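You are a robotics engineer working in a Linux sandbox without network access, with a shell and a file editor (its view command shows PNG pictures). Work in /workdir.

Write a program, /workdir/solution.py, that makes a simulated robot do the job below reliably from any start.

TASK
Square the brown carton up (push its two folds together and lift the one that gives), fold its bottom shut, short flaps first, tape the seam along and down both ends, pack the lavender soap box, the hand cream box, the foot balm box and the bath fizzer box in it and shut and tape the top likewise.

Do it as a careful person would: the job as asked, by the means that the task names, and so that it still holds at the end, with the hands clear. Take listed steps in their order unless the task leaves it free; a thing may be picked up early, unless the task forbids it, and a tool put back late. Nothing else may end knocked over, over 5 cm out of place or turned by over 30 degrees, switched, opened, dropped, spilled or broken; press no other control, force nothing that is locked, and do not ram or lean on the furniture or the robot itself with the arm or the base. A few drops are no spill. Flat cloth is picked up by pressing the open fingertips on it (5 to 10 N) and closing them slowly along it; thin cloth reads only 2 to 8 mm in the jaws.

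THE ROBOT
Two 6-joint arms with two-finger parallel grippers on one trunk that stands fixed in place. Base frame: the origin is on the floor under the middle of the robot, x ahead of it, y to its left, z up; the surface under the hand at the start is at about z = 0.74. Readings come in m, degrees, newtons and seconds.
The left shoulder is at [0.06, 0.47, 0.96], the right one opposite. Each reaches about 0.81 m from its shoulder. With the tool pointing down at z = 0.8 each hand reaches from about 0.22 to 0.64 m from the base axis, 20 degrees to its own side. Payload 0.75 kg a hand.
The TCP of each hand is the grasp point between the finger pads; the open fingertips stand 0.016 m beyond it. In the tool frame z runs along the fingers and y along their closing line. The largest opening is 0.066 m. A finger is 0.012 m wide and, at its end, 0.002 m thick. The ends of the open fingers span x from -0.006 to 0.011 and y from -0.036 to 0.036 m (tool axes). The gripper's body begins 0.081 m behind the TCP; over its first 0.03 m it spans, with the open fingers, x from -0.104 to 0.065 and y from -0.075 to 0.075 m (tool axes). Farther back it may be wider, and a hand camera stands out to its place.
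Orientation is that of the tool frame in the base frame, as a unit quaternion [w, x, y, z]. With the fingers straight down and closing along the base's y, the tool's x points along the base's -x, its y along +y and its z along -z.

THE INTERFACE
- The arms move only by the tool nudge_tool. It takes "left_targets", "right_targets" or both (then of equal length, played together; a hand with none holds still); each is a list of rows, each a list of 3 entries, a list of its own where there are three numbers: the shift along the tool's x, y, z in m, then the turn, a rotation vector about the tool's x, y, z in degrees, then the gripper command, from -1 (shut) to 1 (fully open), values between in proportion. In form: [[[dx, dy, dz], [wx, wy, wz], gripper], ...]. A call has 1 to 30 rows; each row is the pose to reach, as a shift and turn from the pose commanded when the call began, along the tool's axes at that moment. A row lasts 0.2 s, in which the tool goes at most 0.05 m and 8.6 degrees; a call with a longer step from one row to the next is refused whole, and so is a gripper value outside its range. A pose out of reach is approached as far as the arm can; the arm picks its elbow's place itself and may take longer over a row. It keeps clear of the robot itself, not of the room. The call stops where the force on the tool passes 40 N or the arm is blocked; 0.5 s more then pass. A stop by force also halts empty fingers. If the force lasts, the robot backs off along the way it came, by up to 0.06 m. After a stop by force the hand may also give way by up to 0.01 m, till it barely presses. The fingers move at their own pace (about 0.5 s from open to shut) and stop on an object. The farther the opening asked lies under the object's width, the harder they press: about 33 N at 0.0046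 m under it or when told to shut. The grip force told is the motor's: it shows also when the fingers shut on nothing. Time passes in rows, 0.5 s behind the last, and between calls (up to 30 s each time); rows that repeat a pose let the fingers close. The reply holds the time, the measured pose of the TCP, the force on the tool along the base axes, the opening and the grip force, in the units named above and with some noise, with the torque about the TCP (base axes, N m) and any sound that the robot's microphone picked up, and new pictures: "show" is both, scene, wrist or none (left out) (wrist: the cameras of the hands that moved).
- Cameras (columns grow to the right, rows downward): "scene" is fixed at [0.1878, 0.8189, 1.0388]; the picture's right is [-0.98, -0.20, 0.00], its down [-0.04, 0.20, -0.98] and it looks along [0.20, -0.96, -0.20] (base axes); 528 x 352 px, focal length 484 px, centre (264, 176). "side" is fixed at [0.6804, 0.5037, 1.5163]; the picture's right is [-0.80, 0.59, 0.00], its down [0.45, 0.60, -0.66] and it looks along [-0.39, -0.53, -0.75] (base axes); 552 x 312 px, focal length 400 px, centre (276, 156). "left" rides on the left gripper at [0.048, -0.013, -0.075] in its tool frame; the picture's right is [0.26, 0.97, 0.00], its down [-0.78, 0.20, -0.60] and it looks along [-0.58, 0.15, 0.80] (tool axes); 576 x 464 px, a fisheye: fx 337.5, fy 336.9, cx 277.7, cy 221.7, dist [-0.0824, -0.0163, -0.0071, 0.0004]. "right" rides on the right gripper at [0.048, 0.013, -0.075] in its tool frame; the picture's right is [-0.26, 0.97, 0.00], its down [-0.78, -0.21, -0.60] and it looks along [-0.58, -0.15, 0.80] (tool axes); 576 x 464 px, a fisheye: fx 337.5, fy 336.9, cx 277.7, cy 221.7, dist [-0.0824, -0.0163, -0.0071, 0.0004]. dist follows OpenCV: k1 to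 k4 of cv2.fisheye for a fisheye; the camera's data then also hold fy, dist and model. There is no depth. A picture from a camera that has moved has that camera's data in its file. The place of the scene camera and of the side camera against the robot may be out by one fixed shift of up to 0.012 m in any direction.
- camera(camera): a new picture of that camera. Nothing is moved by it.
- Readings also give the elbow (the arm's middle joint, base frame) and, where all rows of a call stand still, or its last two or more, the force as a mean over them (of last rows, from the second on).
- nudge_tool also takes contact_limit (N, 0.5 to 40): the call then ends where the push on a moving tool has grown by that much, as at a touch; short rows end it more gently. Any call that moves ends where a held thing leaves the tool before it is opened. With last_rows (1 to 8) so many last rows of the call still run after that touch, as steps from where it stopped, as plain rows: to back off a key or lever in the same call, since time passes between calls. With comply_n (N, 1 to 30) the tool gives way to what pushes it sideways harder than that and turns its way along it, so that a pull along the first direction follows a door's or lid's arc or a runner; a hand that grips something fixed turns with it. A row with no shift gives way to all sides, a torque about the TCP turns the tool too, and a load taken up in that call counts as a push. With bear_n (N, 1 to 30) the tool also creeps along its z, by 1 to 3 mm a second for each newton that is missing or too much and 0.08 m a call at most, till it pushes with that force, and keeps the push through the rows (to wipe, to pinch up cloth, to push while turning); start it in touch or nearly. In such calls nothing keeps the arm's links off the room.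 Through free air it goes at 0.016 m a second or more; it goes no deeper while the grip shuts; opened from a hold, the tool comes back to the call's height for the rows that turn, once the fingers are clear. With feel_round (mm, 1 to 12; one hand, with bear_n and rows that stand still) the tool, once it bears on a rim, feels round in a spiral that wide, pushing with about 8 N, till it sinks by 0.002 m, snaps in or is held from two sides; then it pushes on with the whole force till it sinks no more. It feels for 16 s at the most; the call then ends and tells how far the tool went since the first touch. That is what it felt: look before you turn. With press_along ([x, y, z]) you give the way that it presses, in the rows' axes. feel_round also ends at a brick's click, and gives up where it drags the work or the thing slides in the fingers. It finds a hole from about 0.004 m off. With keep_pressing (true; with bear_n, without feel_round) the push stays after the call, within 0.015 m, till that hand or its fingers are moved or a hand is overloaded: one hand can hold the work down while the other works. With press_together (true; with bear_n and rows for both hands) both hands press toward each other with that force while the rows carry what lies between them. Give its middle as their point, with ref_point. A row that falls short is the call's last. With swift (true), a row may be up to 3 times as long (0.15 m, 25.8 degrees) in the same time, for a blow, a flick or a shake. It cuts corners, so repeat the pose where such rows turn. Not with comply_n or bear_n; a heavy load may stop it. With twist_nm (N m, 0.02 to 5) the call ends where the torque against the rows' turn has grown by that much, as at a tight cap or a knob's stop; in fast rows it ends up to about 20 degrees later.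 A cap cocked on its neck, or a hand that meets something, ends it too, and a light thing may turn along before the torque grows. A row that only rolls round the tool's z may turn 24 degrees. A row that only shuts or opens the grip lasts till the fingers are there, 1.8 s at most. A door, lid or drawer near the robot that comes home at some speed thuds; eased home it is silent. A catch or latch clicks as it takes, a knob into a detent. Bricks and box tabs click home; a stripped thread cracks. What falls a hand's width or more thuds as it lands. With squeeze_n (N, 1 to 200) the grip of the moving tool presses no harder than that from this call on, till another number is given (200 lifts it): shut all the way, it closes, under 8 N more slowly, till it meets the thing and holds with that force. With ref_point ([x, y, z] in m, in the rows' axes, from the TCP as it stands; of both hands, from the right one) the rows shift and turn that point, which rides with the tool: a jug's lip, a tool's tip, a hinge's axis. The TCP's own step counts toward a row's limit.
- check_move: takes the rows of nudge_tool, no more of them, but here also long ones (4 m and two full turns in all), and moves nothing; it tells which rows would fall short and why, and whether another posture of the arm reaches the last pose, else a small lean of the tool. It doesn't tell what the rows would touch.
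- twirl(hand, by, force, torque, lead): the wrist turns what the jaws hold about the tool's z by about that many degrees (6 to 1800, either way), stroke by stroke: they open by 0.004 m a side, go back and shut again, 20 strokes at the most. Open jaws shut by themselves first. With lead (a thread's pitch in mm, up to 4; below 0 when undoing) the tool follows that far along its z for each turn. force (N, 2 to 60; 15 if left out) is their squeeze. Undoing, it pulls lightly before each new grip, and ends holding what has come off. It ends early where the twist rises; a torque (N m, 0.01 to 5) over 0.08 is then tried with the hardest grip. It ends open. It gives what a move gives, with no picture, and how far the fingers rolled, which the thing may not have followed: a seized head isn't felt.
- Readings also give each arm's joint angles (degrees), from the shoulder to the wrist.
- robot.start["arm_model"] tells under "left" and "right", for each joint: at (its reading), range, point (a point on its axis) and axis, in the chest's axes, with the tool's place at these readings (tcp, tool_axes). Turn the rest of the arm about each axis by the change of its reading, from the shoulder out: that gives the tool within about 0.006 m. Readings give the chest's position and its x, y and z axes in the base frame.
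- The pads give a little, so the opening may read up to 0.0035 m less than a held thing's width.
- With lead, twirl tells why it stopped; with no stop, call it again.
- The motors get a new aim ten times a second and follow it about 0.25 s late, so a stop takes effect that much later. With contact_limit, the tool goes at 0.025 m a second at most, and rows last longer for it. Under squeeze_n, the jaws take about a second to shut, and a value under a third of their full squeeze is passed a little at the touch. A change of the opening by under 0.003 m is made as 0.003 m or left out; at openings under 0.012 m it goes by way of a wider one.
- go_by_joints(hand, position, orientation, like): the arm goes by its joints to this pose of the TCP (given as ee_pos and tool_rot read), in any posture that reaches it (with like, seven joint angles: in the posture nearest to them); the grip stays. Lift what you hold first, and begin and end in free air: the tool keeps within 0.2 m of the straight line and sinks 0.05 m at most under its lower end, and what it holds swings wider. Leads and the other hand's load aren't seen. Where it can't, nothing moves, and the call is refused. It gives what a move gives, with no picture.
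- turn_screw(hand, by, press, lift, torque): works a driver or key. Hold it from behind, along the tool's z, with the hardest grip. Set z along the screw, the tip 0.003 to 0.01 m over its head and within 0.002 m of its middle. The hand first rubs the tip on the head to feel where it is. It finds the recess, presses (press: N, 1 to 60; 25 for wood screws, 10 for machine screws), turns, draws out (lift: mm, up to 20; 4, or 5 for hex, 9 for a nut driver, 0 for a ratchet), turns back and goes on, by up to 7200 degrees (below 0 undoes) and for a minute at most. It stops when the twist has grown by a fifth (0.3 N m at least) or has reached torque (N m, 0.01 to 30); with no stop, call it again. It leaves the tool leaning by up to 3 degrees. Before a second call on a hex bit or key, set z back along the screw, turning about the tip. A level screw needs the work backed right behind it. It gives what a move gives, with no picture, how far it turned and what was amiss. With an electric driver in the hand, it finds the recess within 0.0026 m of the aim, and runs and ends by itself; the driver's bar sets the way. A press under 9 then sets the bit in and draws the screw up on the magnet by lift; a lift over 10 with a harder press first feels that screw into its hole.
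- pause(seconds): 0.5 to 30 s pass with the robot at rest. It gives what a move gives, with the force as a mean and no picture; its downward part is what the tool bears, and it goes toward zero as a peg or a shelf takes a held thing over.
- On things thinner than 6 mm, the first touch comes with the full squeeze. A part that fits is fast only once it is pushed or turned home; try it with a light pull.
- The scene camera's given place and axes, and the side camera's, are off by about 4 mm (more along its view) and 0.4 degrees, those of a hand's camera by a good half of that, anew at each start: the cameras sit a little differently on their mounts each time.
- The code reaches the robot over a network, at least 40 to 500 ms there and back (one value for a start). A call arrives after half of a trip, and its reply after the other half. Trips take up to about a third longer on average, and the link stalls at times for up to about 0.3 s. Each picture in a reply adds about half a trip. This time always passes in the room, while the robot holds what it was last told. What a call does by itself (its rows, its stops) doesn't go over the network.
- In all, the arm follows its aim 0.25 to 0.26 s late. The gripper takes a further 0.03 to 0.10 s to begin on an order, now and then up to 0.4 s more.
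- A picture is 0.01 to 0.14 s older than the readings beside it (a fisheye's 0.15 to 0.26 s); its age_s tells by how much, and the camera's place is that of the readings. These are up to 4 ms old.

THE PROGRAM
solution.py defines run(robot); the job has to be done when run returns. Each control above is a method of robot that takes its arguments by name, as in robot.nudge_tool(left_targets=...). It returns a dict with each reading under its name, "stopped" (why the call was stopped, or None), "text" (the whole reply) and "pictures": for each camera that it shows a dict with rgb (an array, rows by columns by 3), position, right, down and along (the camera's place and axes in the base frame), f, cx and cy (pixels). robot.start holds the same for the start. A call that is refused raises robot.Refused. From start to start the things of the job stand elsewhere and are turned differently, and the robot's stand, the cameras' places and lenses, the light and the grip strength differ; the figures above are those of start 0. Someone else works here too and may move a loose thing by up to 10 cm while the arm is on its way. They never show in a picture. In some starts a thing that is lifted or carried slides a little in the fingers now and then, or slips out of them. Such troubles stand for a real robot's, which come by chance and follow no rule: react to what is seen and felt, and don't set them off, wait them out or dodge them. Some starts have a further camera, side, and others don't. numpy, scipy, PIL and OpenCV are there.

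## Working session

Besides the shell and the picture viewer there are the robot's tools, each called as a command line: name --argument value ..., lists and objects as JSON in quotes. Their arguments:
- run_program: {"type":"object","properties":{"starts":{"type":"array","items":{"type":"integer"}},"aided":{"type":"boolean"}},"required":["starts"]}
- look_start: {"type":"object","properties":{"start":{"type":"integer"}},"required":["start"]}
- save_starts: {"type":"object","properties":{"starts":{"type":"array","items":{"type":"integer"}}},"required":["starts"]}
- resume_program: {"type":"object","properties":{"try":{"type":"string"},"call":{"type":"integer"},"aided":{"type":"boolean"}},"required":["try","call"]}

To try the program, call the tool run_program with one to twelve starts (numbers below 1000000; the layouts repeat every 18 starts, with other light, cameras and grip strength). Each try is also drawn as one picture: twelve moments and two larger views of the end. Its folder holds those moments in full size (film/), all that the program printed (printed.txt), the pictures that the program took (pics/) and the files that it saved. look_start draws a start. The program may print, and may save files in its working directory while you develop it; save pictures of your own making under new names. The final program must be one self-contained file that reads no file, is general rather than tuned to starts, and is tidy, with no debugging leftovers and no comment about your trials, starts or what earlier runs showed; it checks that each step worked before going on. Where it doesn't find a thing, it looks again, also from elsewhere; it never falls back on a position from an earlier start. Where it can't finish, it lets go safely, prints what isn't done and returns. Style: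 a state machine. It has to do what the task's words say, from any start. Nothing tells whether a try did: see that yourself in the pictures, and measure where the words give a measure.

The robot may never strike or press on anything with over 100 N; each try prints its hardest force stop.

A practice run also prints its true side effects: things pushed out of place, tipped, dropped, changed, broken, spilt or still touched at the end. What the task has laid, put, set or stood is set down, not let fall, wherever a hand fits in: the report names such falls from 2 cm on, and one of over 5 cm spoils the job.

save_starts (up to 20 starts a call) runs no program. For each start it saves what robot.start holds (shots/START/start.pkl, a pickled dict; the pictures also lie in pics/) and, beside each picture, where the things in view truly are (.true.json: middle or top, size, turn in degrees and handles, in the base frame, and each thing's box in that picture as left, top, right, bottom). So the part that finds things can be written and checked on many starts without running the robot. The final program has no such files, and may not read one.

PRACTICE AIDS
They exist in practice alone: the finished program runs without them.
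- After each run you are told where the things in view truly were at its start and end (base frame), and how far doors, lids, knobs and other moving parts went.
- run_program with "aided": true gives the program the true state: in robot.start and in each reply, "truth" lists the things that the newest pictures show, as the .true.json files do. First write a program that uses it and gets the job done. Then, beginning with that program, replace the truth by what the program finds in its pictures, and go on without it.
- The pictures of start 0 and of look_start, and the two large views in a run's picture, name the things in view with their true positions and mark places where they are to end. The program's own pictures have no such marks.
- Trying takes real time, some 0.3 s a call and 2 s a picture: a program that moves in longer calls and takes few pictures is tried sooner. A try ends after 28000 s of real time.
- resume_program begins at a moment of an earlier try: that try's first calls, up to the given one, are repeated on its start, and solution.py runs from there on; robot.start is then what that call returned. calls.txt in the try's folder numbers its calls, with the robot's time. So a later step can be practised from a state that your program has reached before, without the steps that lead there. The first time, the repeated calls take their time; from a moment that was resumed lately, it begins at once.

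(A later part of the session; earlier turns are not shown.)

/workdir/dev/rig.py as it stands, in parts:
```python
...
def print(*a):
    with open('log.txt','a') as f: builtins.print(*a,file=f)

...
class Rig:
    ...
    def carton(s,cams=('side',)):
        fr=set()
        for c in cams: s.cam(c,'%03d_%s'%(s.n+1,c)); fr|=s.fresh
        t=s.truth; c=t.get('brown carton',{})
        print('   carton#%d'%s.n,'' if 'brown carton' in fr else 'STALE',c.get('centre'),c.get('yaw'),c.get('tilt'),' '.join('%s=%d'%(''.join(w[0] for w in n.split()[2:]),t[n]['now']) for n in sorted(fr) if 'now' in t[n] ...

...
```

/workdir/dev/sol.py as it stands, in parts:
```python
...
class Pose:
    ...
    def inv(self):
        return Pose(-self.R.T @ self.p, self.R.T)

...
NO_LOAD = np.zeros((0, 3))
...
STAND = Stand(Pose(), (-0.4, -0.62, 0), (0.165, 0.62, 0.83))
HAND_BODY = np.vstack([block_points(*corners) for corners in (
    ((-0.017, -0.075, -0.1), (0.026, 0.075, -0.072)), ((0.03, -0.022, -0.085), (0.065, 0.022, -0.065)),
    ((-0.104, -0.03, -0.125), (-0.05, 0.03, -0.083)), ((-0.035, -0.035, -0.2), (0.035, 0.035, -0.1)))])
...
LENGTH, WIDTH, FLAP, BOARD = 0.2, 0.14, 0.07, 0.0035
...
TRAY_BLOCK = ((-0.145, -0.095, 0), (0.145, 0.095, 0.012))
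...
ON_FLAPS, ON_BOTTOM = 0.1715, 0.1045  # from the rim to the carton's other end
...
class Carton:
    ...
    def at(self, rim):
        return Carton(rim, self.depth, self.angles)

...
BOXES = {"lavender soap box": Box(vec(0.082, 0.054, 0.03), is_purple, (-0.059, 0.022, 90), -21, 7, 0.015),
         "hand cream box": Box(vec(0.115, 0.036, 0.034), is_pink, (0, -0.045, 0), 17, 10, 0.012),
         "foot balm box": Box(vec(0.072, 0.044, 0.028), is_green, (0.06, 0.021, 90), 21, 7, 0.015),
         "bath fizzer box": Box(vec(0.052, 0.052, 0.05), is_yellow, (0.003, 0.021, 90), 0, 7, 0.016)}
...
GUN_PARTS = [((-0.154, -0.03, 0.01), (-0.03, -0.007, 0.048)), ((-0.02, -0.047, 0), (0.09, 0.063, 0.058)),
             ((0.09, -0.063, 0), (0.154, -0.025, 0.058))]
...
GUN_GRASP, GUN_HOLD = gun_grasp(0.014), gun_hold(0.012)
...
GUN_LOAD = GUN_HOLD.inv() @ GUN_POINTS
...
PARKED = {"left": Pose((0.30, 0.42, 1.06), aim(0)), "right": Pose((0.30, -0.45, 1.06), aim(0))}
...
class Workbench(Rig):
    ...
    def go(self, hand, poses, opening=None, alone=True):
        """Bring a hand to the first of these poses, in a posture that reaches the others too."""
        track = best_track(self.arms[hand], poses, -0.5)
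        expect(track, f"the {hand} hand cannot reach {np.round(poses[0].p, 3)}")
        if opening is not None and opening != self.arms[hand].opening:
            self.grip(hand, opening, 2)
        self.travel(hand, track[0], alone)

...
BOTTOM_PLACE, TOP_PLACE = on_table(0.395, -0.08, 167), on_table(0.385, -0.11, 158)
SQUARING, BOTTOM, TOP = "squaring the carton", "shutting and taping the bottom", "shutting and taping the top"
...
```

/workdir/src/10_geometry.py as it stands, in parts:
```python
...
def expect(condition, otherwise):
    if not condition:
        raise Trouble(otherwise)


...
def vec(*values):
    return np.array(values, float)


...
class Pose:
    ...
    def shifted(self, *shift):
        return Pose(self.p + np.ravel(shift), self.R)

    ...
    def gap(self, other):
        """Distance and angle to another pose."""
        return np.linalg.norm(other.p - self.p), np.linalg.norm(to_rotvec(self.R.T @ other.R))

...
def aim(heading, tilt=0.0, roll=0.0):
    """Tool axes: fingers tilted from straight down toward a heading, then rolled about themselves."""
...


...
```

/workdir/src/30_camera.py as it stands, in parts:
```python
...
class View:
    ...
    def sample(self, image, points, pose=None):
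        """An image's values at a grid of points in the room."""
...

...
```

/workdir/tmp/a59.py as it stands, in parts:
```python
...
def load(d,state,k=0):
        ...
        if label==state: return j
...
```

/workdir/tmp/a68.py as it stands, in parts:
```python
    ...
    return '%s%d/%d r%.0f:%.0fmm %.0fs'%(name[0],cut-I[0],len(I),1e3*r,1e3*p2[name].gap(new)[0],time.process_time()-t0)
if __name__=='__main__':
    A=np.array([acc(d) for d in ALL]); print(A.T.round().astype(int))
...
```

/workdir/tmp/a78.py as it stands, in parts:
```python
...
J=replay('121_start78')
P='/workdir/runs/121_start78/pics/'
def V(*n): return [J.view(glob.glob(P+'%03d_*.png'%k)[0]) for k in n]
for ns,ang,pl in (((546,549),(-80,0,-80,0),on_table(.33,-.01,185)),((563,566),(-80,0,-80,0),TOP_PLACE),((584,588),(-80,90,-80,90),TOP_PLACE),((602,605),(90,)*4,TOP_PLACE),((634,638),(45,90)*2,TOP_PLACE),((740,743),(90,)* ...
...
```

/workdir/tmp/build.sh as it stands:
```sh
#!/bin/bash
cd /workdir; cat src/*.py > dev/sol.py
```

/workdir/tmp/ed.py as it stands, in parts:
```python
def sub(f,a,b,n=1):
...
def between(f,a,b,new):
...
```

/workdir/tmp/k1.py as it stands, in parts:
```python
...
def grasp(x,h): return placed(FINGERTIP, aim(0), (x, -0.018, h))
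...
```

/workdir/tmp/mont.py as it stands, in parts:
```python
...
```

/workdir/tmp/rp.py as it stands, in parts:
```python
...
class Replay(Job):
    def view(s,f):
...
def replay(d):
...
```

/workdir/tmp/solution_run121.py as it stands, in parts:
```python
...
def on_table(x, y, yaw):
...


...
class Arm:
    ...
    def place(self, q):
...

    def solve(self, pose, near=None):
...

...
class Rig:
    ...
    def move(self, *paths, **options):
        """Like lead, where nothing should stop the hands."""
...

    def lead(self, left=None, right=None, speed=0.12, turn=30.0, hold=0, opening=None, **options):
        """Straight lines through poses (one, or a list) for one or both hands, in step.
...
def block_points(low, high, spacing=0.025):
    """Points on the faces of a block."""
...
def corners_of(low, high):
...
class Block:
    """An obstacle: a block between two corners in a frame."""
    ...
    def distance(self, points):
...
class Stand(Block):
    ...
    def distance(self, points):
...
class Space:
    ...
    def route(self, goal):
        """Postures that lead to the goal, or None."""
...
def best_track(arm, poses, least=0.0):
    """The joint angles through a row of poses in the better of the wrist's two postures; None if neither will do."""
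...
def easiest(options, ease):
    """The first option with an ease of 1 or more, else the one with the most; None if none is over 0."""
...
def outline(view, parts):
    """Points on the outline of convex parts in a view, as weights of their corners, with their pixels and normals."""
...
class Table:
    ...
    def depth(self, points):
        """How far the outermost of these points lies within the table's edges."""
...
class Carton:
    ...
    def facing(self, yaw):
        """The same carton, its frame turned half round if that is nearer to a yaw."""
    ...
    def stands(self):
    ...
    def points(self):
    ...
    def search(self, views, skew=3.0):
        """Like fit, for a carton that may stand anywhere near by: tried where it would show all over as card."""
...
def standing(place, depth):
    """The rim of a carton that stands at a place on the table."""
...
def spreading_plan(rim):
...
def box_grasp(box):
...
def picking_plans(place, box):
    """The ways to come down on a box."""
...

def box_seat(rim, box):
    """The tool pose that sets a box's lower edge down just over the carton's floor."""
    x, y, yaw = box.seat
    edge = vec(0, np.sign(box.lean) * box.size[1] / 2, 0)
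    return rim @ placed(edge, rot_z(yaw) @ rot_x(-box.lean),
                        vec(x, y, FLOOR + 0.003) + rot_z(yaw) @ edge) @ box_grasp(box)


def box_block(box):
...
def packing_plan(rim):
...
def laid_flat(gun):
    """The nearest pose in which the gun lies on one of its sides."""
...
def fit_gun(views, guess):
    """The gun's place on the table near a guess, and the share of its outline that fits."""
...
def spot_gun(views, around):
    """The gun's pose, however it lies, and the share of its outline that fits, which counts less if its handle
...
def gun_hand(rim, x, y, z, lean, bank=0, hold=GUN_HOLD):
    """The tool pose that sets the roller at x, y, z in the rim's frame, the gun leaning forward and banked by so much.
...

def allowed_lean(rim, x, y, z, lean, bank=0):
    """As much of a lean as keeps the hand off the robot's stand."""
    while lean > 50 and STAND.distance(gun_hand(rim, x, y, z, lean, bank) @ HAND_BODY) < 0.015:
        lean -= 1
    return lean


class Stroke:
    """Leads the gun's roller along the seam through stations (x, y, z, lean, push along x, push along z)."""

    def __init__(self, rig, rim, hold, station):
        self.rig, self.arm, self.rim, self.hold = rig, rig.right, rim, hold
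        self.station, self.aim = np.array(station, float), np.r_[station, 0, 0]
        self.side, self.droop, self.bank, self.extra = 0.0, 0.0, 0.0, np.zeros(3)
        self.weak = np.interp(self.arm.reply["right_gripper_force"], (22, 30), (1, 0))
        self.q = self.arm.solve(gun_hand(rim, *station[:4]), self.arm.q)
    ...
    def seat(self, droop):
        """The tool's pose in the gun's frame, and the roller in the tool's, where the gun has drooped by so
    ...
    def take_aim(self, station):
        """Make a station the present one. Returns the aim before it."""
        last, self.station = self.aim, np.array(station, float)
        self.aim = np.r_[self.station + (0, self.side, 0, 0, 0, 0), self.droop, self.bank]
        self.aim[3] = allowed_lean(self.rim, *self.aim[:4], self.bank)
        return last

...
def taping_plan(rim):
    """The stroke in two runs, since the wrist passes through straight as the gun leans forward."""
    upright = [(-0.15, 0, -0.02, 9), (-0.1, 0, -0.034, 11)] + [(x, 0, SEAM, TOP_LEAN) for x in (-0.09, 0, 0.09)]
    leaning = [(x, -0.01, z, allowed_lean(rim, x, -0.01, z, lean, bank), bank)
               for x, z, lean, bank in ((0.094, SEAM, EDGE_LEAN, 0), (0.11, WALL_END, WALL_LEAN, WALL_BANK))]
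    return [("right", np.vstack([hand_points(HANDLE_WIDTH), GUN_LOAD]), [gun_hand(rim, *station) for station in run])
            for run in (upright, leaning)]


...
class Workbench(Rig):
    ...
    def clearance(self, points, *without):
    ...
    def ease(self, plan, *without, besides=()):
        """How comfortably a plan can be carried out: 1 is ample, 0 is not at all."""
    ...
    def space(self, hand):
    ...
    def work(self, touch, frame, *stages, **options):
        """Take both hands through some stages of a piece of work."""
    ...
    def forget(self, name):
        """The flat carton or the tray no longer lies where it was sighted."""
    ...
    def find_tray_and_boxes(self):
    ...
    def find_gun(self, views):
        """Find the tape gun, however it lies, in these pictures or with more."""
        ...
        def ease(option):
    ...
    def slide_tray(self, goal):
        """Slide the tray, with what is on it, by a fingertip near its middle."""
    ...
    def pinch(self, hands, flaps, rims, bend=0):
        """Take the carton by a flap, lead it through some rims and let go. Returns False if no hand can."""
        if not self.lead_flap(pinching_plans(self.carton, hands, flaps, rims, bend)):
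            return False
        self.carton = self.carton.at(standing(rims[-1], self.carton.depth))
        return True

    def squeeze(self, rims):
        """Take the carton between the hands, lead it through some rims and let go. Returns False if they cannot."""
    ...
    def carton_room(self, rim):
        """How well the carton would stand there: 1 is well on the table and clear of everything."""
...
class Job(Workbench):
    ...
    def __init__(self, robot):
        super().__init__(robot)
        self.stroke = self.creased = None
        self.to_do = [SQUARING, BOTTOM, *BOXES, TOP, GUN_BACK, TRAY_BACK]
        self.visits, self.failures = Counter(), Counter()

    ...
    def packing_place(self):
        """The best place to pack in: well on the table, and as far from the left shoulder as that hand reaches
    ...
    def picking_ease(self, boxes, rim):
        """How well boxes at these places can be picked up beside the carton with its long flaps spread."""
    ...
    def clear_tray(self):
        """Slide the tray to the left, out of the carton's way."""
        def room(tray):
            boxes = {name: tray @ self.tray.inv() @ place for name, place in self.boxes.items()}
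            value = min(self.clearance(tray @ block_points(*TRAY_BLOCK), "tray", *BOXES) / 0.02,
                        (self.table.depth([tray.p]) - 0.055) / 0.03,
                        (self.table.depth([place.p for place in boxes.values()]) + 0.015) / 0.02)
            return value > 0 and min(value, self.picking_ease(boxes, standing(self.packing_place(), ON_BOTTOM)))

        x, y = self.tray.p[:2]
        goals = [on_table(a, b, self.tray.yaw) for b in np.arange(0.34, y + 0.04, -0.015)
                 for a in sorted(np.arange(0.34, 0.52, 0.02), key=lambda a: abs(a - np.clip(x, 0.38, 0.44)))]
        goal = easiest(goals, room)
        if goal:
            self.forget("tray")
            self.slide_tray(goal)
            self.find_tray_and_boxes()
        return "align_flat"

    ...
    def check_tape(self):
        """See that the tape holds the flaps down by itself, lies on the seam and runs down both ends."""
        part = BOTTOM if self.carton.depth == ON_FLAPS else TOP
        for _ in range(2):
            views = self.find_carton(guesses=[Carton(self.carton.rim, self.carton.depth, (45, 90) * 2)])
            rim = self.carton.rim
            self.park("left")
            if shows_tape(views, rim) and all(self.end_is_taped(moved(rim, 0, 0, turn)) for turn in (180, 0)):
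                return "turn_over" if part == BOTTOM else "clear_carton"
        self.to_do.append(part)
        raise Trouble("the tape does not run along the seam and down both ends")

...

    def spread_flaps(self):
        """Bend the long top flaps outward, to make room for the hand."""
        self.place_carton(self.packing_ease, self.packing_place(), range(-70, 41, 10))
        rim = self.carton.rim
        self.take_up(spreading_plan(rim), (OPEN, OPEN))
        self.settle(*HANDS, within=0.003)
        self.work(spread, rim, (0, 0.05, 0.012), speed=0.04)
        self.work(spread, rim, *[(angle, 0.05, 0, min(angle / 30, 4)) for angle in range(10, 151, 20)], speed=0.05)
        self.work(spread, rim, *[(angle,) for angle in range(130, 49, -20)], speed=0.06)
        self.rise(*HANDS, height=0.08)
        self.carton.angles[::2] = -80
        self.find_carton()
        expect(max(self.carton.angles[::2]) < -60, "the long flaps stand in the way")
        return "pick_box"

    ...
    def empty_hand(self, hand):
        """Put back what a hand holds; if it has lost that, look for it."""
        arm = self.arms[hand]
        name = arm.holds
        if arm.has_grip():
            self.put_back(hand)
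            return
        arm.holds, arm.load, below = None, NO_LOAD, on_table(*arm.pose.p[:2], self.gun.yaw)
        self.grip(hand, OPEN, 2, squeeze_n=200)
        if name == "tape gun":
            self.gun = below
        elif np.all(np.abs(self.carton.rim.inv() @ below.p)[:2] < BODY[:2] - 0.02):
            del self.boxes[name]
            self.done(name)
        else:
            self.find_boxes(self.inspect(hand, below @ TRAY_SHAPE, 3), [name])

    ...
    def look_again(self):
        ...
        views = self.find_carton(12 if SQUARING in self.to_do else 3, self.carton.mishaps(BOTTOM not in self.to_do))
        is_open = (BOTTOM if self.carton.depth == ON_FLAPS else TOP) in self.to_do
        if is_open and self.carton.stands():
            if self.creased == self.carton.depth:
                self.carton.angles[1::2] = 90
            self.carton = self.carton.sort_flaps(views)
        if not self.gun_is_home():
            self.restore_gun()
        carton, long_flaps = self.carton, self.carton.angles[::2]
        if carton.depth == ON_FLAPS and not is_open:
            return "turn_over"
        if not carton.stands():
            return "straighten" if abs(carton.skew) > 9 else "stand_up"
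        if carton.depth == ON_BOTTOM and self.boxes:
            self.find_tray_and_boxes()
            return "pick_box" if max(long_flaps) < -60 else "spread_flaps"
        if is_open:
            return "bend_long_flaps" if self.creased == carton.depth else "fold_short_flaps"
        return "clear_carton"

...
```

```bash
cd /workdir && sed -n 42,62p src/65_gun.py; for f in $(ls -t runs/*/log.txt | head -60); do n=$(grep -c "tape end" $f); [ $n -gt 0 ] && echo $f $n $(grep -c "err" $f); done | head -30; cat dev/cfg.py | head -40 | cut -c1-250
```

```text
    """The tool's pose in the frame of the gun once that has swivelled."""
    pivot = vec(0.003, 0, 0.008)
    return gun_grasp(height) @ Pose(pivot, rot_y(-32 - 600 * height)) @ Pose(-pivot)


def drum(x, y, radius, low, high):
    return np.array([(x + radius * c, y + radius * s, z) for c, s in map(cos_sin, range(0, 360, 15))
                     for z in (low, high)])


GUN_GRASP, GUN_HOLD = gun_grasp(0.014), gun_hold(0.012)
GUN_POINTS = np.vstack([block_points(*part, 0.03) for part in GUN_PARTS])
GUN_LOAD = GUN_HOLD.inv() @ GUN_POINTS
GUN_SHAPE = [np.array([(x, -0.018 + sy * y, 0.0295 + sz * z) for x in (-0.1535, -0.033)
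                       for y, z in ((0.011, 0.0125), (0.007, 0.0165)) for sy in (-1, 1) for sz in (-1, 1)]),
             drum(0.035, 0.008, 0.054, 0.005, 0.055), drum(0.14, -0.052, ROLLER_RADIUS, 0.005, 0.053)]
HANDLE_LINE = np.linspace((-0.145, -0.018, 0.029), (-0.04, -0.018, 0.029), 12)
HEAD_POINTS = np.vstack([drum(0.035, 0.008, 0.046, 0.015, 0.045)[::3], drum(0.132, -0.048, 0.004, 0.015, 0.045)[::13]])
RESTS = {0: (0, 20), 180: (0, 20), 90: (-6, 15), -90: (-21, 0, 20, 45), -130: (-15, 5, 25),
         -50: (-15, 5, 25)}  # pitches by roll

runs/124_start78/log.txt 1 44
runs/107_start41/log.txt 2 65
runs/107_start44/log.txt 2 64
runs/107_start47/log.txt 2 68
runs/107_start49/log.txt 2 64
runs/107_start45/log.txt 2 67
runs/107_start37/log.txt 2 74
runs/107_start52/log.txt 2 67
runs/107_start51/log.txt 2 67
runs/107_start48/log.txt 2 72
runs/102_start43/log.txt 2 69
runs/102_start46/log.txt 2 64
runs/102_start36/log.txt 2 82
runs/102_start42/log.txt 2 65
runs/102_start39/log.txt 2 69
runs/102_start40/log.txt 2 67
runs/099_start32/log.txt 2 86
runs/099_start33/log.txt 1 35
runs/099_start35/log.txt 2 65
runs/099_start28/log.txt 2 72
runs/099_start38/log.txt 2 66
runs/098_start26/log.txt 2 66
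runs/098_start34/log.txt 2 71
runs/098_start29/log.txt 2 70
runs/098_start21/log.txt 2 69
runs/098_start31/log.txt 2 67
runs/097_start18/log.txt 1 36
runs/096_start17/log.txt 2 95
runs/096_start30/log.txt 2 74
runs/096_start22/log.txt 2 64
from lab import *
VERBOSE=True
UNTIL=[]
EACH='run'
def true_rim(J):
    t=J.robot.truth; W=[np.array(t['brown carton'+w]['centre']) for w in ('',' back wall',' left wall',' right wall')]
    yaw=bearing(W[3]-W[2]); yaw+=180*(abs(wrap(yaw-J.carton.rim.yaw))>90)
    return Pose(np.mean(W,0)+(0,0,.0505),rot_z(yaw))
def gun_truth(J):
    t=J.robot.truth.get('tape gun')
    if 'tape gun' not in J.robot.fresh: return ''
    g=J.right.pose@(J.stroke.hold if getattr(J,"stroke",None) else GUN_HOLD).inv(); d=unit(np.array(t['centre'])-t['handles'][0]); m=g.R@unit(vec(.093,.018,0))
    w=np.cross(m,d); R=Rotation.from_rotvec(w).as_matrix()@g.R; U=true_rim(J)
    roller=U.inv()@(t['centre']+R@(ROLLER-(0,0,.029)))
    return 'TRUE %s rot %s th %.1f'%(np.round(1e3*roller),np.round(np.degrees(g.R.T@w)[1:],1),-np.degrees(np.arcsin((U.R.T@d)[1])))
def tape_pics(J):
    U=J.carton.rim
    for k,(hand,pts) in enumerate((('right',block_points((-.105,-.03,-.05),(-.06,.03,0))),('right',block_points((.06,-.03,-.05),(.105,.03,0))))):
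        arm=J.arms[hand]; J.grip(hand,OPEN,2); P=viewing_postures(J.space(hand),U@pts,(.16,.3),150,.9)
        sg=-1 if k==0 else 1
        q=max(P,key=lambda q:sg*unit(U.inv()@(arm.place(q)@arm.lens.mount.p)-(sg*.1,0,0))[0]); J.travel(hand,q); v=J.look(hand)
        grid=np.stack(np.meshgrid(np.arange(-.08,.08,.0005),np.arange(-.07,.21,.0005)),-1); y,s=grid[...,0],grid[...,1]
        G=np.stack([sg*np.where(s<0,.1035,.1035-s),y,np.where(s<0,s+.0035,.0035)],-1)
        im=v.sample(v.rgb,U@G).transpose(1,0,2).copy(); im[:8,::20]=(0,0,255); im[:16,140]=(255,0,0)
        Image.fromarray(np.clip(255*(im/255.)**.75,0,255).astype(np.uint8)).save('t_%03d_%s.png'%(J.robot.n,'far' if k==0 else 'near'))
def hook(J,G):
    def after(r,t,*a,**k):
        pic(J,'scene')
        log('#%d'%J.robot.n,np.round(t.aim*(1e3,1e3,1e3,1,1,1,1,1)).astype(int),'err',np.round(1e3*t.error()).astype(int),'w %.1f'%(1e3*t.arm.width),'G%.0f'%t.arm.reply['right_gripper_force'],'F',np.round(t.rim.R.T@t.arm.force).astype(int),gun_truth(
    G['wrap_method'](Stroke,'follow',after)
    G['wrap_method'](Job,'return_gun',lambda *a:(J.park('left'),tape_pics(J)))
    import sol
    mh=sol.measure_hold
    def mh2(v,t):
        r=mh(v,t); Image.fromarray(v.rgb).save('h_%03d.png'%J.robot.n); log('   hold',r and round(min(np.arange(-.005,.025,.0004),key=lambda h:gun_hold(h).gap(r)[1])*1e3,1),'w %.1f'%(1e3*J.right.width)); return r
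    sol.measure_hold=mh2
    sure=sol.is_sure
    def logged(place,score,expected,within):
        r=sure(place,score,expected,within)
        log('   match %.2f'%score,'gap %.0f'%(1e3*place.gap(expected)[0]) if place is not None and expected is not None else '',bool(r)); return r
```

```bash
cd /workdir/runs/124_start78 && ls film; cd pics;  python3 /workdir/tmp/mont.py /tmp/m.png 3 1.0 851_right.png 855_right.png ../../121_start78/pics/641_right.png
```

```text
00_1423s.png
01_1423s.png
02_1498s.png
03_1498s.png
04_1498s.png
05_1498s.png
06_1578s.png
07_1578s.png
08_1578s.png
09_1578s.png
10_1659s.png
11_1659s.png
```

View /tmp/m.png

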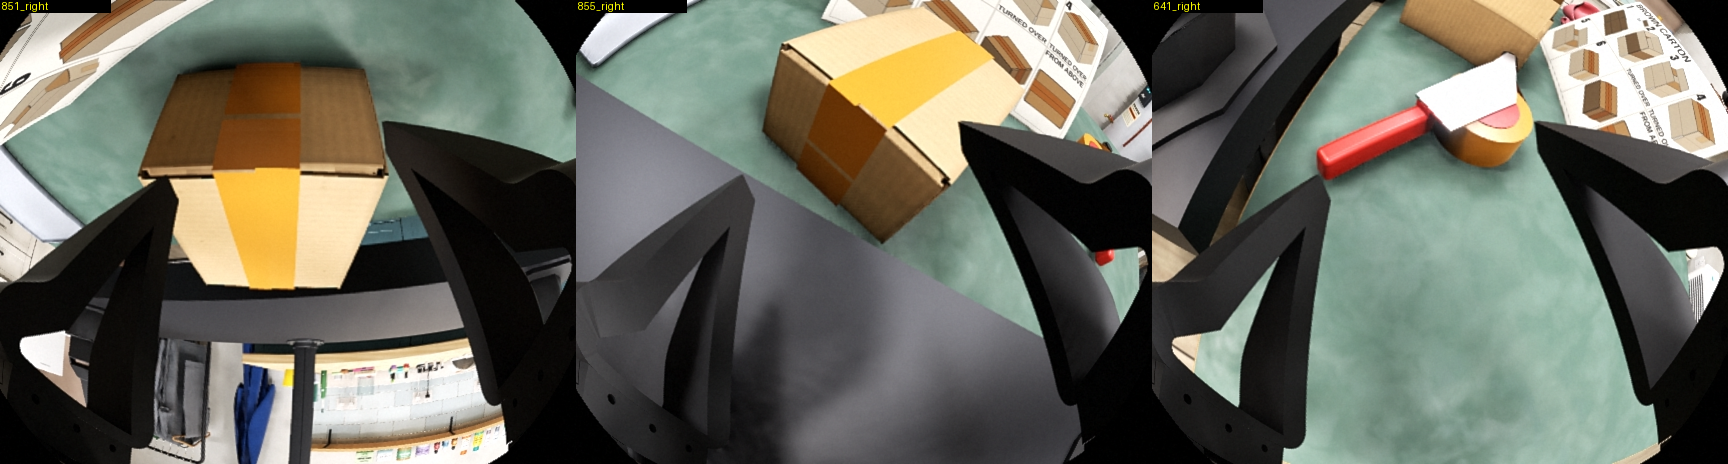

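```bash
cd /workdir && cat > tmp/c78.py <<'E'
import glob,re,numpy as np
out=[]
for f in glob.glob('/workdir/runs/*/log.txt'):
    if int(f.split('/')[3][:3])<96 or '124_' in f: continue
    L=open(f).read().split('\n'); rim=None; last=None
    for l in L:
        m=re.search(r'fit#\d+ \[ *(\S+) +(\S+) +([\d.]+) *\] yaw (\S+)',l)
        if m: rim=[float(x) for x in m.groups()]
        m=re.match(r'#\d+ \[(.*?)\] err \[(.*?)\].*F \[(.*?)\](.*)',l)
        if m and rim and rim[2]<.86:
            a=[int(x) for x in m.group(1).split()]
            if len(a)==8 and a[7]==15 and a[2]<=-30 and a[4]==-5: out.append((rim[0],rim[3],f.split('/')[3],a[2:4],a[6],m.group(2).split(),m.group(3).split()[2],re.sub(r' +',' ',m.group(4))[:60]))
for o in sorted(out): print(*o)
E
python3 tmp/c78.py | sed "s/'//g"
```

```text
0.364 154.5 102_start42 [-36, 74] 1 [-3, 2, -1] -7  TRUE [117. -4. -45.] rot [-1. -3.8] th -1.1
0.372 162.2 099_start35 [-34, 74] 0 [-5, 0, 0] -4  TRUE [116. 8. -41.] rot [-3.4 -1.3] th 0.6
0.373 160.4 102_start46 [-36, 73] 0 [-3, 1, 1] -6  TRUE [117. -1. -47.] rot [-0.5 -2.3] th 1.4
0.373 164.3 098_start34 [-36, 74] 0 [-2, 3, -2] -4  TRUE [117. -2. -44.] rot [-1.6 -3. ] th 2.2
0.375 160.3 099_start38 [-37, 72] 0 [-4, 1, 1] -7  TRUE [117. -7. -41.] rot [-0.1 -1.8] th 2.5
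0.376 158.7 099_start32 [-32, 74] 4 [-5, -1, 6] -8  TRUE [116. 3. -43.] rot [-1.4 -4.1] th 1.5
0.376 158.9 107_start47 [-37, 73] 0 [-4, 0, 2] -8  TRUE [116. -3. -43.] rot [-1.2 -1.2] th 0.6
0.376 163.8 099_start28 [-31, 74] 5 [-3, -1, 4] -7  TRUE [117. 5. -41.] rot [-1. -4.7] th 2.1
0.377 160.3 102_start36 [-33, 74] 0 [-1, -1, 1] -8  TRUE [116. -2. -46.] rot [-0.5 -3. ] th 2.5
0.378 162.4 096_start22 [-33, 74] 0 [-2, 1, -1] -8  TRUE [117. 7. -41.] rot [-2.9 -2.8] th 0.7
0.379 160.5 098_start29 [-37, 73] 1 [-7, 1, 3] -7  TRUE [117. -1. -44.] rot [-1.8 -2.9] th 1.3
0.379 163.2 096_start17 [-30, 75] 6 [-4, 1, 1] -7  TRUE [116. 11. -36.] rot [-3.1 -6.5] th 0.7
0.383 160.8 102_start39 [-35, 73] 0 [-3, 1, 1] -7  TRUE [116. -4. -43.] rot [-0.9 -2.3] th 0.1
0.384 160.2 107_start41 [-37, 73] 0 [-1, 5, -1] -7  TRUE [119. -9. -46.] rot [-0. -4.6] th 2.3
0.384 160.9 107_start51 [-32, 74] 6 [-2, 1, 3] -8  TRUE [117. 3. -39.] rot [-2.4 -6.1] th 0.0
0.384 161.5 102_start40 [-37, 72] 0 [-7, 3, 1] -8  TRUE [117. -10. -41.] rot [-0.1 1.2] th 3.3
0.385 160.5 096_start30 [-37, 72] 0 [-2, 0, 0] -8  TRUE [116. -1. -40.] rot [-3.9 -1.5] th -0.1
0.385 162.2 107_start52 [-37, 73] 1 [-3, -1, 2] -6  TRUE [116. 3. -44.] rot [-2. -2.9] th -1.0
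0.385 162.6 107_start48 [-37, 73] 0 [0, 3, -3] -8  TRUE [117. -7. -41.] rot [-0.4 -2.1] th -0.0
0.385 164.6 107_start37 [-30, 75] 0 [-2, 2, -2] -8  TRUE [117. -2. -36.] rot [ 0.2 -2.3] th 0.3
0.386 160.2 102_start43 [-34, 74] 1 [-3, 2, -2] -7  TRUE [116. 4. -37.] rot [-3.5 -3.7] th 0.5
0.386 162.5 098_start21 [-37, 72] 0 [-4, 1, 2] -7  TRUE [118. -5. -47.] rot [ 0.1 -1.5] th 3.9
0.386 163.4 107_start45 [-30, 74] 5 [-5, 0, 4] -6  TRUE [117. 4. -39.] rot [-2.2 -7.2] th -0.9
0.387 156.1 107_start49 [-37, 74] 0 [-1, 1, 0] -6  TRUE [116. -2. -44.] rot [-0.3 -1.4] th 0.9
0.388 155.0 098_start31 [-37, 73] 0 [0, -1, 1] -7  TRUE [116. -2. -47.] rot [-0.4 -2.1] th -0.2
0.392 161.3 098_start26 [-37, 72] 0 [-7, 2, 3] -9  TRUE [116. 1. -46.] rot [-1. -1.4] th -0.2
0.394 162.4 107_start44 [-37, 73] 0 [-6, 3, 1] -8  TRUE [117. 8. -39.] rot [-4.4 -1. ] th -1.2
```

```bash
cd /workdir/tmp && grep -n "    def " ../src/30_camera.py; cat > d78.py <<'E'
from rp import *
J=replay('121_start78')
P='/workdir/runs/121_start78/pics/'
V=[J.view(P+'%d_right.png'%k) for k in (641,644,647)]
g,s=spot_gun(V,J.gun.p); g=fit_gun(V,laid_flat(g))[0]; print(g.p,g.yaw,s)
grid=np.stack(np.meshgrid(np.arange(-.17,.19,.0005),np.arange(-.1,.1,.0005),[0.001]),-1)[:,:,0]
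ims=[]
for v in V[:2]:
    im=np.clip(v.sample(v.rgb,g@grid),0,255).astype(np.uint8).copy()
    for lo,hi in GUN_PARTS: cv2.rectangle(im,(int((lo[0]+.17)/.0005),int((lo[1]+.1)/.0005)),(int((hi[0]+.17)/.0005),int((hi[1]+.1)/.0005)),(0,0,255),1)
    im[:6,::20]=(255,0,0); im[::20,:6]=(255,0,0); im[:14,340]=(255,0,0); im[200,:14]=(255,0,0)
    ims.append(im)
Image.fromarray(np.hstack(ims)).save('/tmp/m.png')
E
python3 d78.py
```

```text
26:    def __init__(self, picture, arm):
36:    def bend(self, angle):
41:    def project(self, points, pose=None):
47:    def unobstructed(self, opening):
59:    def white_balance(self, gains):
78:    def colours(self):
81:    def evidence(self, test):
87:    def sample(self, image, points, pose=None):
92:    def shows(self, pixels):
233:    def offsets(x):
238:    def misfit(x):
[ 0.344 -0.371  0.798] 49.95064701448591 0.5417515274949084
```

View /tmp/m.png

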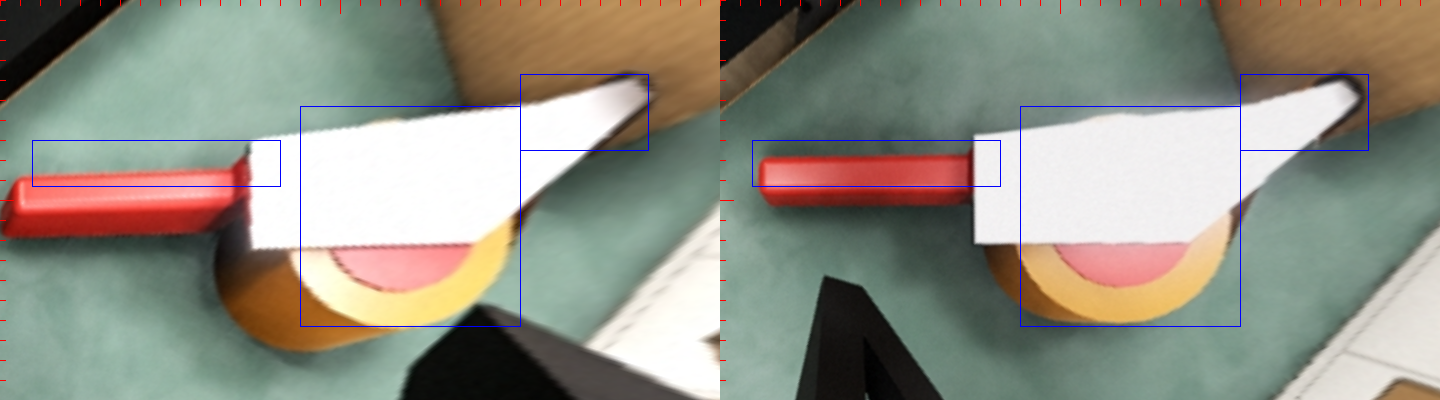

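```bash
cd /workdir/tmp && cat > a86.py <<'E'
from rp import *
J=replay('121_start86')
K=pickle.load(open('/workdir/snaps2/121_start86.pkl','rb')); J.tray,J.boxes=K['tray'],K['boxes']
P='/workdir/runs/121_start86/pics/'
def V(*n): return [J.view(glob.glob(P+'%03d_*.png'%k)[0]) for k in n]
def parts(c):
    rim=c.rim
    swept = np.vstack([Carton(rim, ON_BOTTOM, (angle, 0) * 2).points() for angle in (-90, -120, -150)])
    return np.round([J.clearance(swept,'carton')/.015,J.ease(packing_plan(rim),'carton'),J.ease(spreading_plan(rim),'carton'),J.picking_ease(J.boxes,rim),J.carton_room(rim)],2)
if __name__=='__main__':
  print('pack',J.packing_place().p,J.packing_place().yaw)
  for ns,ang,pl in (((430,434),(0,)*4,BOTTOM_PLACE),((447,450),(0,)*4,on_table(.33,-.04,180)),((463,466),(0,)*4,on_table(.33,-.04,180)),((479,482),(0,)*4,on_table(.33,-.04,180)),((494,497),(-80,0,-80,0),on_table(.33,-.04,180)),((547,550),(-80,0,-80,0),on_table(.33,-.06,180))):
    c,s=Carton(standing(pl,ON_BOTTOM),ON_BOTTOM,ang).search(V(*ns),3)[:2]; c=J.carton=c.facing(180)
    print(ns,c.rim.p,round(c.rim.yaw,1),c.angles,round(s,2),parts(c))
    if ns[0]==494: pickle.dump(c,open('/tmp/c86.pkl','wb'))
  for y in (-.06,-.045,-.03,-.015):
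    print(y,*[parts(c.at(standing(on_table(x,y,yaw),ON_BOTTOM))) for x,yaw in ((.30,180),(.32,180),(.32,190))])
  print(J.table.outline[:,0].min(0),J.table.outline[:,0].max(0))
E
python3 a86.py; cat ../src/45_table.py
```

```text
pack [ 0.32  -0.003  0.74 ] -172.0
(430, 434) [ 0.414 -0.095  0.845] 164.6 [ 1.65  -4.537  3.071 -0.176] 0.71 [3.28 0.   0.   1.   4.38]
(447, 450) [ 0.318 -0.021  0.845] -173.1 [8.071 5.175 3.36  0.446] 0.82 [0.62 0.   1.   0.19 0.86]
(463, 466) [ 0.316 -0.017  0.845] -173.3 [1.301 2.974 2.481 1.371] 0.72 [0.43 0.   1.   0.21 0.58]
(479, 482) [ 0.311 -0.016  0.845] -172.5 [9.166 4.831 3.393 0.988] 0.81 [0.37 0.21 1.   0.46 0.41]
(494, 497) [ 0.313 -0.014  0.845] -172.0 [-89.803   3.698 -80.028  -3.558] 0.55 [0.18 0.37 1.   0.35 0.18]
(547, 550) [ 0.31  -0.044  0.845] -175.1 [-83.498   1.229 -81.954   2.544] 0.76 [1.94 0.   1.   0.36 2.39]
-0.06 [2.1  0.   1.   0.55 2.1 ] [2.49 0.   1.   0.51 3.33] [2.26 0.   1.   0.48 2.73]
-0.045 [1.97 0.   1.   0.33 2.1 ] [2.01 0.   1.   0.25 2.33] [1.87 0.   1.   0.25 2.09]
-0.03 [1.18 0.   1.   0.21 1.4 ] [1.31 0.   1.   0.21 1.34] [0.95 0.   1.   0.27 1.09]
-0.015 [0.4  0.53 1.   0.29 0.4 ] [0.36 0.   1.   0.25 0.36] [0.1  0.   1.   0.17 0.1 ]
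[ 0.18 -0.89] [0.87 0.3 ]


# --------------------------------------------------------------- the table

CLUTTER_HEIGHT = 0.28


class Table:
    """What the pictures show of the table: its outline, and the line behind which other things stand on it."""

    def __init__(self, views, footprints):
        xs, self.ys = np.arange(0.1, 0.9, 0.005), np.arange(-0.95, 0.8, 0.005)
        x, y = np.meshgrid(xs, self.ys)
        grid, votes, looks = np.stack([x, y, np.full_like(x, TABLE)], -1), 0, 0
        for view in views:
            steep = unit(view.pose.p - grid)[..., 2] > 0.45
            votes = votes + steep * (view.sample(view.evidence(is_surely_mat), grid) > 0.6)
            looks = looks + steep * view.sample(view.clear, grid).astype(int)
        free = cv2.morphologyEx((votes > looks // 8).astype(np.uint8), cv2.MORPH_OPEN, np.ones((3, 3)))
        _, labels, sizes, _ = cv2.connectedComponentsWithStats(free)
        free &= sizes[labels, cv2.CC_STAT_AREA] > 1200
        if not free.any():
            raise Trouble("the table does not show in the pictures")
        self.outline = cv2.convexHull(grid[free > 0][:, :2].astype(np.float32))
        for corners in footprints:
            hull = cv2.convexHull(np.round((corners[:, :2] - grid[0, 0, :2]) / 0.005).astype(np.int32))
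            cv2.fillConvexPoly(free, hull, 1)
            cv2.polylines(free, [hull], True, 1, 4)
        low, high = self.outline[:, 0].min(0), self.outline[:, 0].max(0)
        taken = (free == 0) & (x > low[0] + 0.15) & (y > low[1]) & (y < high[1]) & (looks > 1)
        taken = cv2.morphologyEx(taken.astype(np.uint8), cv2.MORPH_OPEN, np.ones((13, 13)))
        far = np.where(taken.any(1), xs[taken.argmax(1)], xs[-1])
        self.far = (far + 2 * np.abs(self.ys[:, None] - self.ys)).min(1)

    def depth(self, points):
        """How far the outermost of these points lies within the table's edges."""
        return min(cv2.pointPolygonTest(self.outline, (float(x), float(y)), True) for x, y, _ in points)

    def distance(self, points):
        """The least distance to the things at the back, which are taken to lean away like the leaflet."""
        x, y, z = (points - (0, 0, TABLE)).T
        return np.maximum(0.89 * (np.interp(y, self.ys, self.far) + 0.5 * z - x), z - CLUTTER_HEIGHT).min()
```

```bash
cd /workdir/tmp && cat > b86.py <<'E'
from rp import *
self=J=replay('121_start86')
def room(tray):
    boxes = {name: tray @ self.tray.inv() @ place for name, place in self.boxes.items()}
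    rim=standing(self.packing_place(), ON_BOTTOM)
    return np.round([self.clearance(tray @ block_points(*TRAY_BLOCK), "tray", *BOXES) / 0.02,(self.table.depth([tray.p]) - 0.055) / 0.03,(self.table.depth([place.p for place in boxes.values()]) + 0.015) / 0.02, self.picking_ease(boxes, rim), Block(tray,*TRAY_BLOCK).distance(Carton(rim,ON_BOTTOM).points())/.015],2)
for y in (.25,.235,.22,.205):
    print(y,*[room(on_table(x,y,J.tray.yaw)) for x in (.34,.36,.38,.44,.48)])
print(J.table.outline[:,0][J.table.outline[:,0,1]>.2])
E
python3 b86.py; python3 - <<'E'
import json,glob
for f in glob.glob('/workdir/shots/86/pics/*.true.json')[:1]:
    for t in json.load(open(f)):
        if 'tray' in t['name'] or 'table' in t['name']: print(t)
E
```

```text
0.25 [ 3.45 -0.17 -0.39  0.08  1.76] [ 4.45 -0.17 -0.68  0.1   1.66] [ 4.49 -0.29 -1.06  0.26  1.55] [ 1.82 -1.06 -2.22  0.69  1.24] [ 0.04 -1.58 -2.99  1.    1.04]
0.235 [3.45 0.33 0.36 0.31 0.76] [4.45 0.33 0.01 0.36 0.66] [ 4.56  0.17 -0.37  0.41  0.56] [ 1.89 -0.6  -1.53  0.26  0.25] [ 0.11 -1.12 -2.29  0.31  0.04]
0.22 [ 3.45  0.83  1.09  0.16 -0.01] [ 4.45  0.83  0.71  0.   -0.12] [ 4.57  0.63  0.32  0.03 -0.22] [ 1.9  -0.14 -0.83  0.05 -0.23] [ 0.12 -0.65 -1.6   0.1  -0.23]
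0.205 [ 3.45  1.33  1.78  0.09 -0.23] [ 4.45  1.33  1.4   0.04 -0.23] [ 4.63  1.09  1.01  0.02 -0.23] [ 1.96  0.32 -0.14  0.   -0.23] [ 0.18 -0.19 -0.91  0.   -0.23]
[[0.38 0.3 ]
 [0.19 0.3 ]]Traceback (most recent call last):
  File "<stdin>", line 4, in <module>
TypeError: string indices must be integers, not 'str'
```

```bash
cd /workdir/tmp && cat ed.py; grep -n "\.source" ../src/*.py; sed -n 266,287p ../src/80_job.py
```

```text
def sub(f,a,b,n=1):
    import glob
    f=glob.glob('/workdir/src/%s*'%f)[0] if not f.startswith('/') else f
    s=open(f).read(); assert s.count(a)==n,(f,a,s.count(a)); open(f,'w').write(s.replace(a,b))
def between(f,a,b,new):
    "replace from the start of a up to the start of b"
    import glob
    f=glob.glob('/workdir/src/%s*'%f)[0] if not f.startswith('/') else f
    s=open(f).read(); assert s.count(a)==1,(f,a,s.count(a)); i=s.index(a); j=s.index(b,i+1) if b else len(s); open(f,'w').write(s[:i]+new+s[j:])
../src/20_motion.py:23:        self.holds, self.load, self.source = None, NO_LOAD, None
../src/70_bench.py:278:        self.right.holds, self.right.load, self.right.source = "tape gun", GUN_LOAD, self.gun_home @ GUN_GRASP
../src/70_bench.py:285:        self.go(hand, [arm.source.shifted(0, 0, 0.17), arm.source])
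../src/70_bench.py:286:        self.move(**{hand: arm.source.shifted(0, 0, 0.05)}, speed=0.05)
../src/70_bench.py:287:        self.lead(**{hand: arm.source}, speed=0.025, hold=1, contact_limit=15)
../src/80_job.py:279:        self.left.holds, self.left.source = "flaps", hold_seam(rim, 42, 0, 15)
../src/80_job.py:280:        expect(self.left.miss(self.left.source)[2] > -0.016, "the left hand is not on the flaps")
../src/80_job.py:290:        expect(np.abs(rim.inv() @ self.left.source.at - hold_seam(Pose(), 42, 0, 0).at).max() < 0.025,
../src/80_job.py:306:        self.move(self.left.source, speed=0.05)
../src/80_job.py:436:        arm.holds, arm.load, arm.source = name, box_grasp(box).inv() @ block_points(*box_block(box)), grasp
        """Fold both long flaps over and leave the left hand holding them down."""
        if self.carton.depth == ON_FLAPS:
            self.place_carton(self.closing_ease, BOTTOM_PLACE)
        rim, first = self.carton.rim, self.carton.outermost()
        self.take_up(folding_plan(rim, first), (OPEN, SHUT))
        self.work(fold, rim, (first, 0.055, 0.015), speed=0.06)
        self.settle(*HANDS, within=0.003)
        self.work(fold, rim,
                  *[(angle, np.interp(angle, (35, 90), (0.055, 0.043)), 0, np.interp(angle, (-60, 35, 90), (0, 4, 8)))
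                               for angle in np.linspace(first + 10, 90, 8)], speed=0.05)
        expect(all(self.arms[hand].miss(fold(rim, hand, 90, 0.043))[2] < 0.012 for hand in HANDS),
               "the long flaps do not go down")
        self.move([hold_seam(rim, *stage) for stage in ((0, 7, 7), (42, 7, 7), (42, 0, 15))], turn=20, hold=1)
        self.left.holds, self.left.source = "flaps", hold_seam(rim, 42, 0, 15)
        expect(self.left.miss(self.left.source)[2] > -0.016, "the left hand is not on the flaps")
        self.carton.angles[::2] = 90
        self.move(right=[fold(rim, "right", 90, 0.04, 0.01),
                         fold(rim, "right", 90, 0.04, 0.06).shifted(rim.R @ (0, 0.04, 0))], speed=0.06)
        return "fetch_gun"

    def fetch_gun(self):
        """Measure the carton under the left hand and take the tape gun."""
```

```bash
cd /workdir/tmp && cat > e_5.py <<'E'
from ed import *
# lean
between('65','def allowed_lean(','class Stroke','''def allowed_lean(rim, x, y, z, lean, bank, points):
    """As much of a lean as keeps some points of the tool off the robot's stand."""
    while lean > 50 and STAND.distance(gun_hand(rim, x, y, z, lean, bank) @ points) < 0.015:
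        lean -= 1
    return lean


''')
sub('65','allowed_lean(self.rim, *self.aim[:4], self.bank)','allowed_lean(self.rim, *self.aim[:4], self.bank, np.vstack([HAND_BODY, GUN_LOAD]))')
sub('65','allowed_lean(rim, x, -0.01, z, lean, bank), bank)','allowed_lean(rim, x, -0.01, z, lean, bank, HAND_BODY), bank)')
# way back
sub('20','self.holds, self.load, self.source = None, NO_LOAD, None','self.holds, self.load, self.way_back = None, NO_LOAD, []')
sub('70','''        self.right.holds, self.right.load, self.right.source = "tape gun", GUN_LOAD, self.gun_home @ GUN_GRASP
''','''        self.right.holds, self.right.load = "tape gun", GUN_LOAD
        self.right.way_back = [self.gun_home @ GUN_GRASP.shifted(0, 0, height) for height in (0.17, 0.05, 0)]
''')
sub('70','''        self.go(hand, [arm.source.shifted(0, 0, 0.17), arm.source])
        self.move(**{hand: arm.source.shifted(0, 0, 0.05)}, speed=0.05)
        self.lead(**{hand: arm.source}, speed=0.025, hold=1, contact_limit=15)
''','''        self.go(hand, arm.way_back)
        self.move(**{hand: arm.way_back[1:-1]}, speed=0.05)
        self.lead(**{hand: arm.way_back[-1]}, speed=0.025, hold=1, contact_limit=15)
''')
sub('80','self.left.holds, self.left.source = "flaps"','self.left.holds, self.holding = "flaps"')
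sub('80','self.left.source','self.holding',3)
sub('80','self.stroke = self.creased = None','self.stroke = self.holding = None\n        self.creased = self.checked = None  # the end of the carton, by its depth, on which that was last done')
sub('80','''        arm.holds, arm.load, arm.source = name, box_grasp(box).inv() @ block_points(*box_block(box)), grasp
        self.boxes[name] = place
        self.move(grasp.shifted(0, 0, 0.08), speed=0.08, hold=1)
''','''        way = [grasp.shifted(shift) for shift in lifting(self.carton.rim, place, box)]
        arm.holds, arm.load = name, box_grasp(box).inv() @ block_points(*box_block(box))
        arm.way_back, self.boxes[name] = way[::-1] + [grasp], place
        self.move(way, speed=0.08, hold=1)
''')
sub('62','''def box_seat(''','''def lifting(rim, place, box):
    """The shifts that take a box up to below the spread long flaps, out from under them and on up."""
    ys = (rim.inv() @ place @ corners_of(*box_block(box)))[:, 1]
    aside = rim.R[:, 1] * np.sign(ys.mean()) * np.clip(WIDTH / 2 + FLAP + 0.02 - np.abs(ys).min(), 0, 0.08)
    low = vec(0, 0, 0.086 - box.size[2])
    return [low, low + aside, aside + (0, 0, 0.08)]


def box_seat(''')
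# lost gun
sub('80','''            self.gun = below
''','''            self.gun = below
            self.find_gun([])
''')
# packing check
sub('80','''    def spread_flaps(self):''','''    def ready_to_pack(self):
        return (max(self.carton.angles[::2]) < -60
                and all(best_track(self.left, poses, -0.35) for _, _, poses in packing_plan(self.carton.rim)))

    def spread_flaps(self):''')
sub('80','''expect(max(self.carton.angles[::2]) < -60, "the long flaps stand in the way")''','''expect(self.ready_to_pack(), "the left hand cannot get into the carton")''')
sub('80','''        carton, long_flaps = self.carton, self.carton.angles[::2]
''','''        carton = self.carton
        if carton.stands() and not is_open and self.checked != carton.depth:
            return "check_tape"
''')
sub('80','''"pick_box" if max(long_flaps) < -60 else''','''"pick_box" if self.ready_to_pack() else''')
sub('80','''                return "turn_over" if part == BOTTOM else "clear_carton"''','''                self.checked = self.carton.depth
                return "turn_over" if part == BOTTOM else "clear_carton"''')
# tray
sub('80','''        if goal:
            self.forget("tray")
            self.slide_tray(goal)
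            self.find_tray_and_boxes()
''','''        for _ in range(2 if goal else 0):
            self.forget("tray")
            self.slide_tray(goal)
            self.find_tray_and_boxes()
            if self.tray.p[1] > goal.p[1] - 0.008 or room(self.tray) > 0.5 * room(goal):
                break
''')
sub('80','''        self.work(fold, rim,
                  *[(angle, np.interp(angle, (35, 90), (0.055, 0.043)), 0, np.interp(angle, (-60, 35, 90), (0, 4, 8)))
                               for angle in np.linspace(first + 10, 90, 8)], speed=0.05)
''','''        stages = [(angle, np.interp(angle, (35, 90), (0.055, 0.043)), 0, np.interp(angle, (-60, 35, 90), (0, 4, 8)))
                  for angle in np.linspace(first + 10, 90, 8)]
        self.work(fold, rim, *stages, speed=0.05)
''')
E
python3 e_5.py && cd .. && bash tmp/build.sh && python3 tmp/lint.py; grep -n "def shifted" -A4 src/10_geometry.py; grep -n "def __matmul__" -A6 src/10_geometry.py; cd tmp; cat > c86.py <<'E'
from a86 import *
c=J.carton=pickle.load(open('/tmp/c86.pkl','rb')); print(J.ready_to_pack())
del J.boxes['lavender soap box']; name='hand cream box'; box=BOXES[name]; arm=J.left; seat=box_seat(c.rim,box)
J.right.q=J.right.solve(PARKED['right'])
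plans = sorted(picking_plans(J.boxes[name], box), key=lambda plan: plan[0][2][1].gap(seat)[1])
plan = easiest(plans, lambda plan: 3 * J.ease(plan, name, "tray")); grasp=plan[0][2][1]
arm.holds,arm.load,arm.opening=name,box_grasp(box).inv() @ block_points(*box_block(box)),0
L=lifting(c.rim,J.boxes[name],box); print(L,[lifting(c.rim,p,BOXES[n])[-1] for n,p in J.boxes.items()])
for s in [vec(0,0,.08)]+L:
    arm.q=best_track(arm,[grasp.shifted(s)],-.5)[0]; sp=J.space('left'); g=best_track(arm,[seat.shifted(0,0,.12),seat],-.5)[0]
    print(s,round(sp.room(arm.q),3),round(sp.room(g),3),sp.route(g) is not None)
J.carton=c.at(standing(on_table(.31,-.044,-175),ON_BOTTOM)); print(J.ready_to_pack())
for x in np.arange(.335,.41,.01):
  rim=standing(on_table(x,-.115,160),ON_BOTTOM)
  print(round(x,3),[allowed_lean(rim,xx,-.008,z,l,b,np.vstack([HAND_BODY,GUN_LOAD])) for xx,z,l,b in ((.111,.012,82,0),(.124,.012,82,0),(.122,-.008,90,15),(.114,-.014,90,15),(.113,-.024,90,15),(.113,-.037,90,15),(.114,-.037,60,0))])
E
python3 c86.py
```

```text
lines 3081 max len 120
over120 []
trailing []
no doc __init__ 205
unused local is_mat b
no doc __init__ 1011
85:    def shifted(self, *shift):
86-        return Pose(self.p + np.ravel(shift), self.R)
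87-
88-    def toward(self, other, t):
89-        return Pose(self.p + t * (other.p - self.p), self.R @ from_rotvec(t * to_rotvec(self.R.T @ other.R)))
77:    def __matmul__(self, other):
78-        if isinstance(other, Pose):
79-            return Pose(self.p + self.R @ other.p, self.R @ other.R)
80-        return self.p + np.asarray(other, float) @ self.R.T
81-
82-    def inv(self):
83-        return Pose(-self.R.T @ self.p, self.R.T)
True
[array([0.   , 0.   , 0.052]), array([-0.008,  0.057,  0.052]), array([-0.008,  0.057,  0.08 ])] [array([0.  , 0.  , 0.08]), array([0.  , 0.  , 0.08]), array([-0.008,  0.057,  0.08 ])]
[0.   0.   0.08] 0.004 0.027 False
[0.    0.    0.052] 0.011 0.027 False
[-0.008  0.057  0.052] 0.002 0.027 True
[-0.008  0.057  0.08 ] 0.021 0.027 True
False
0.335 [81, 81, 70, 70, 61, 51, 50]
0.345 [81, 81, 79, 80, 74, 66, 60]
0.355 [81, 81, 81, 80, 74, 67, 60]
0.365 [81, 81, 81, 80, 76, 71, 60]
0.375 [81, 81, 81, 80, 77, 72, 60]
0.385 [81, 81, 81, 80, 77, 72, 60]
0.395 [81, 81, 81, 80, 77, 74, 60]
0.405 [81, 81, 81, 80, 77, 74, 60]
```

```bash
cd /workdir/tmp && python3 - <<'E'
from ed import *
sub('65','while lean > 50 and','while lean > 62 and')
sub('62','[low, low + aside, aside','[low, low + 0.75 * aside, aside')
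E
cd ..; bash tmp/build.sh; cat solution.py
```

```text
import sys
sys.dont_write_bytecode=True
sys.path.insert(0,'/workdir/dev')
from r2 import run
```

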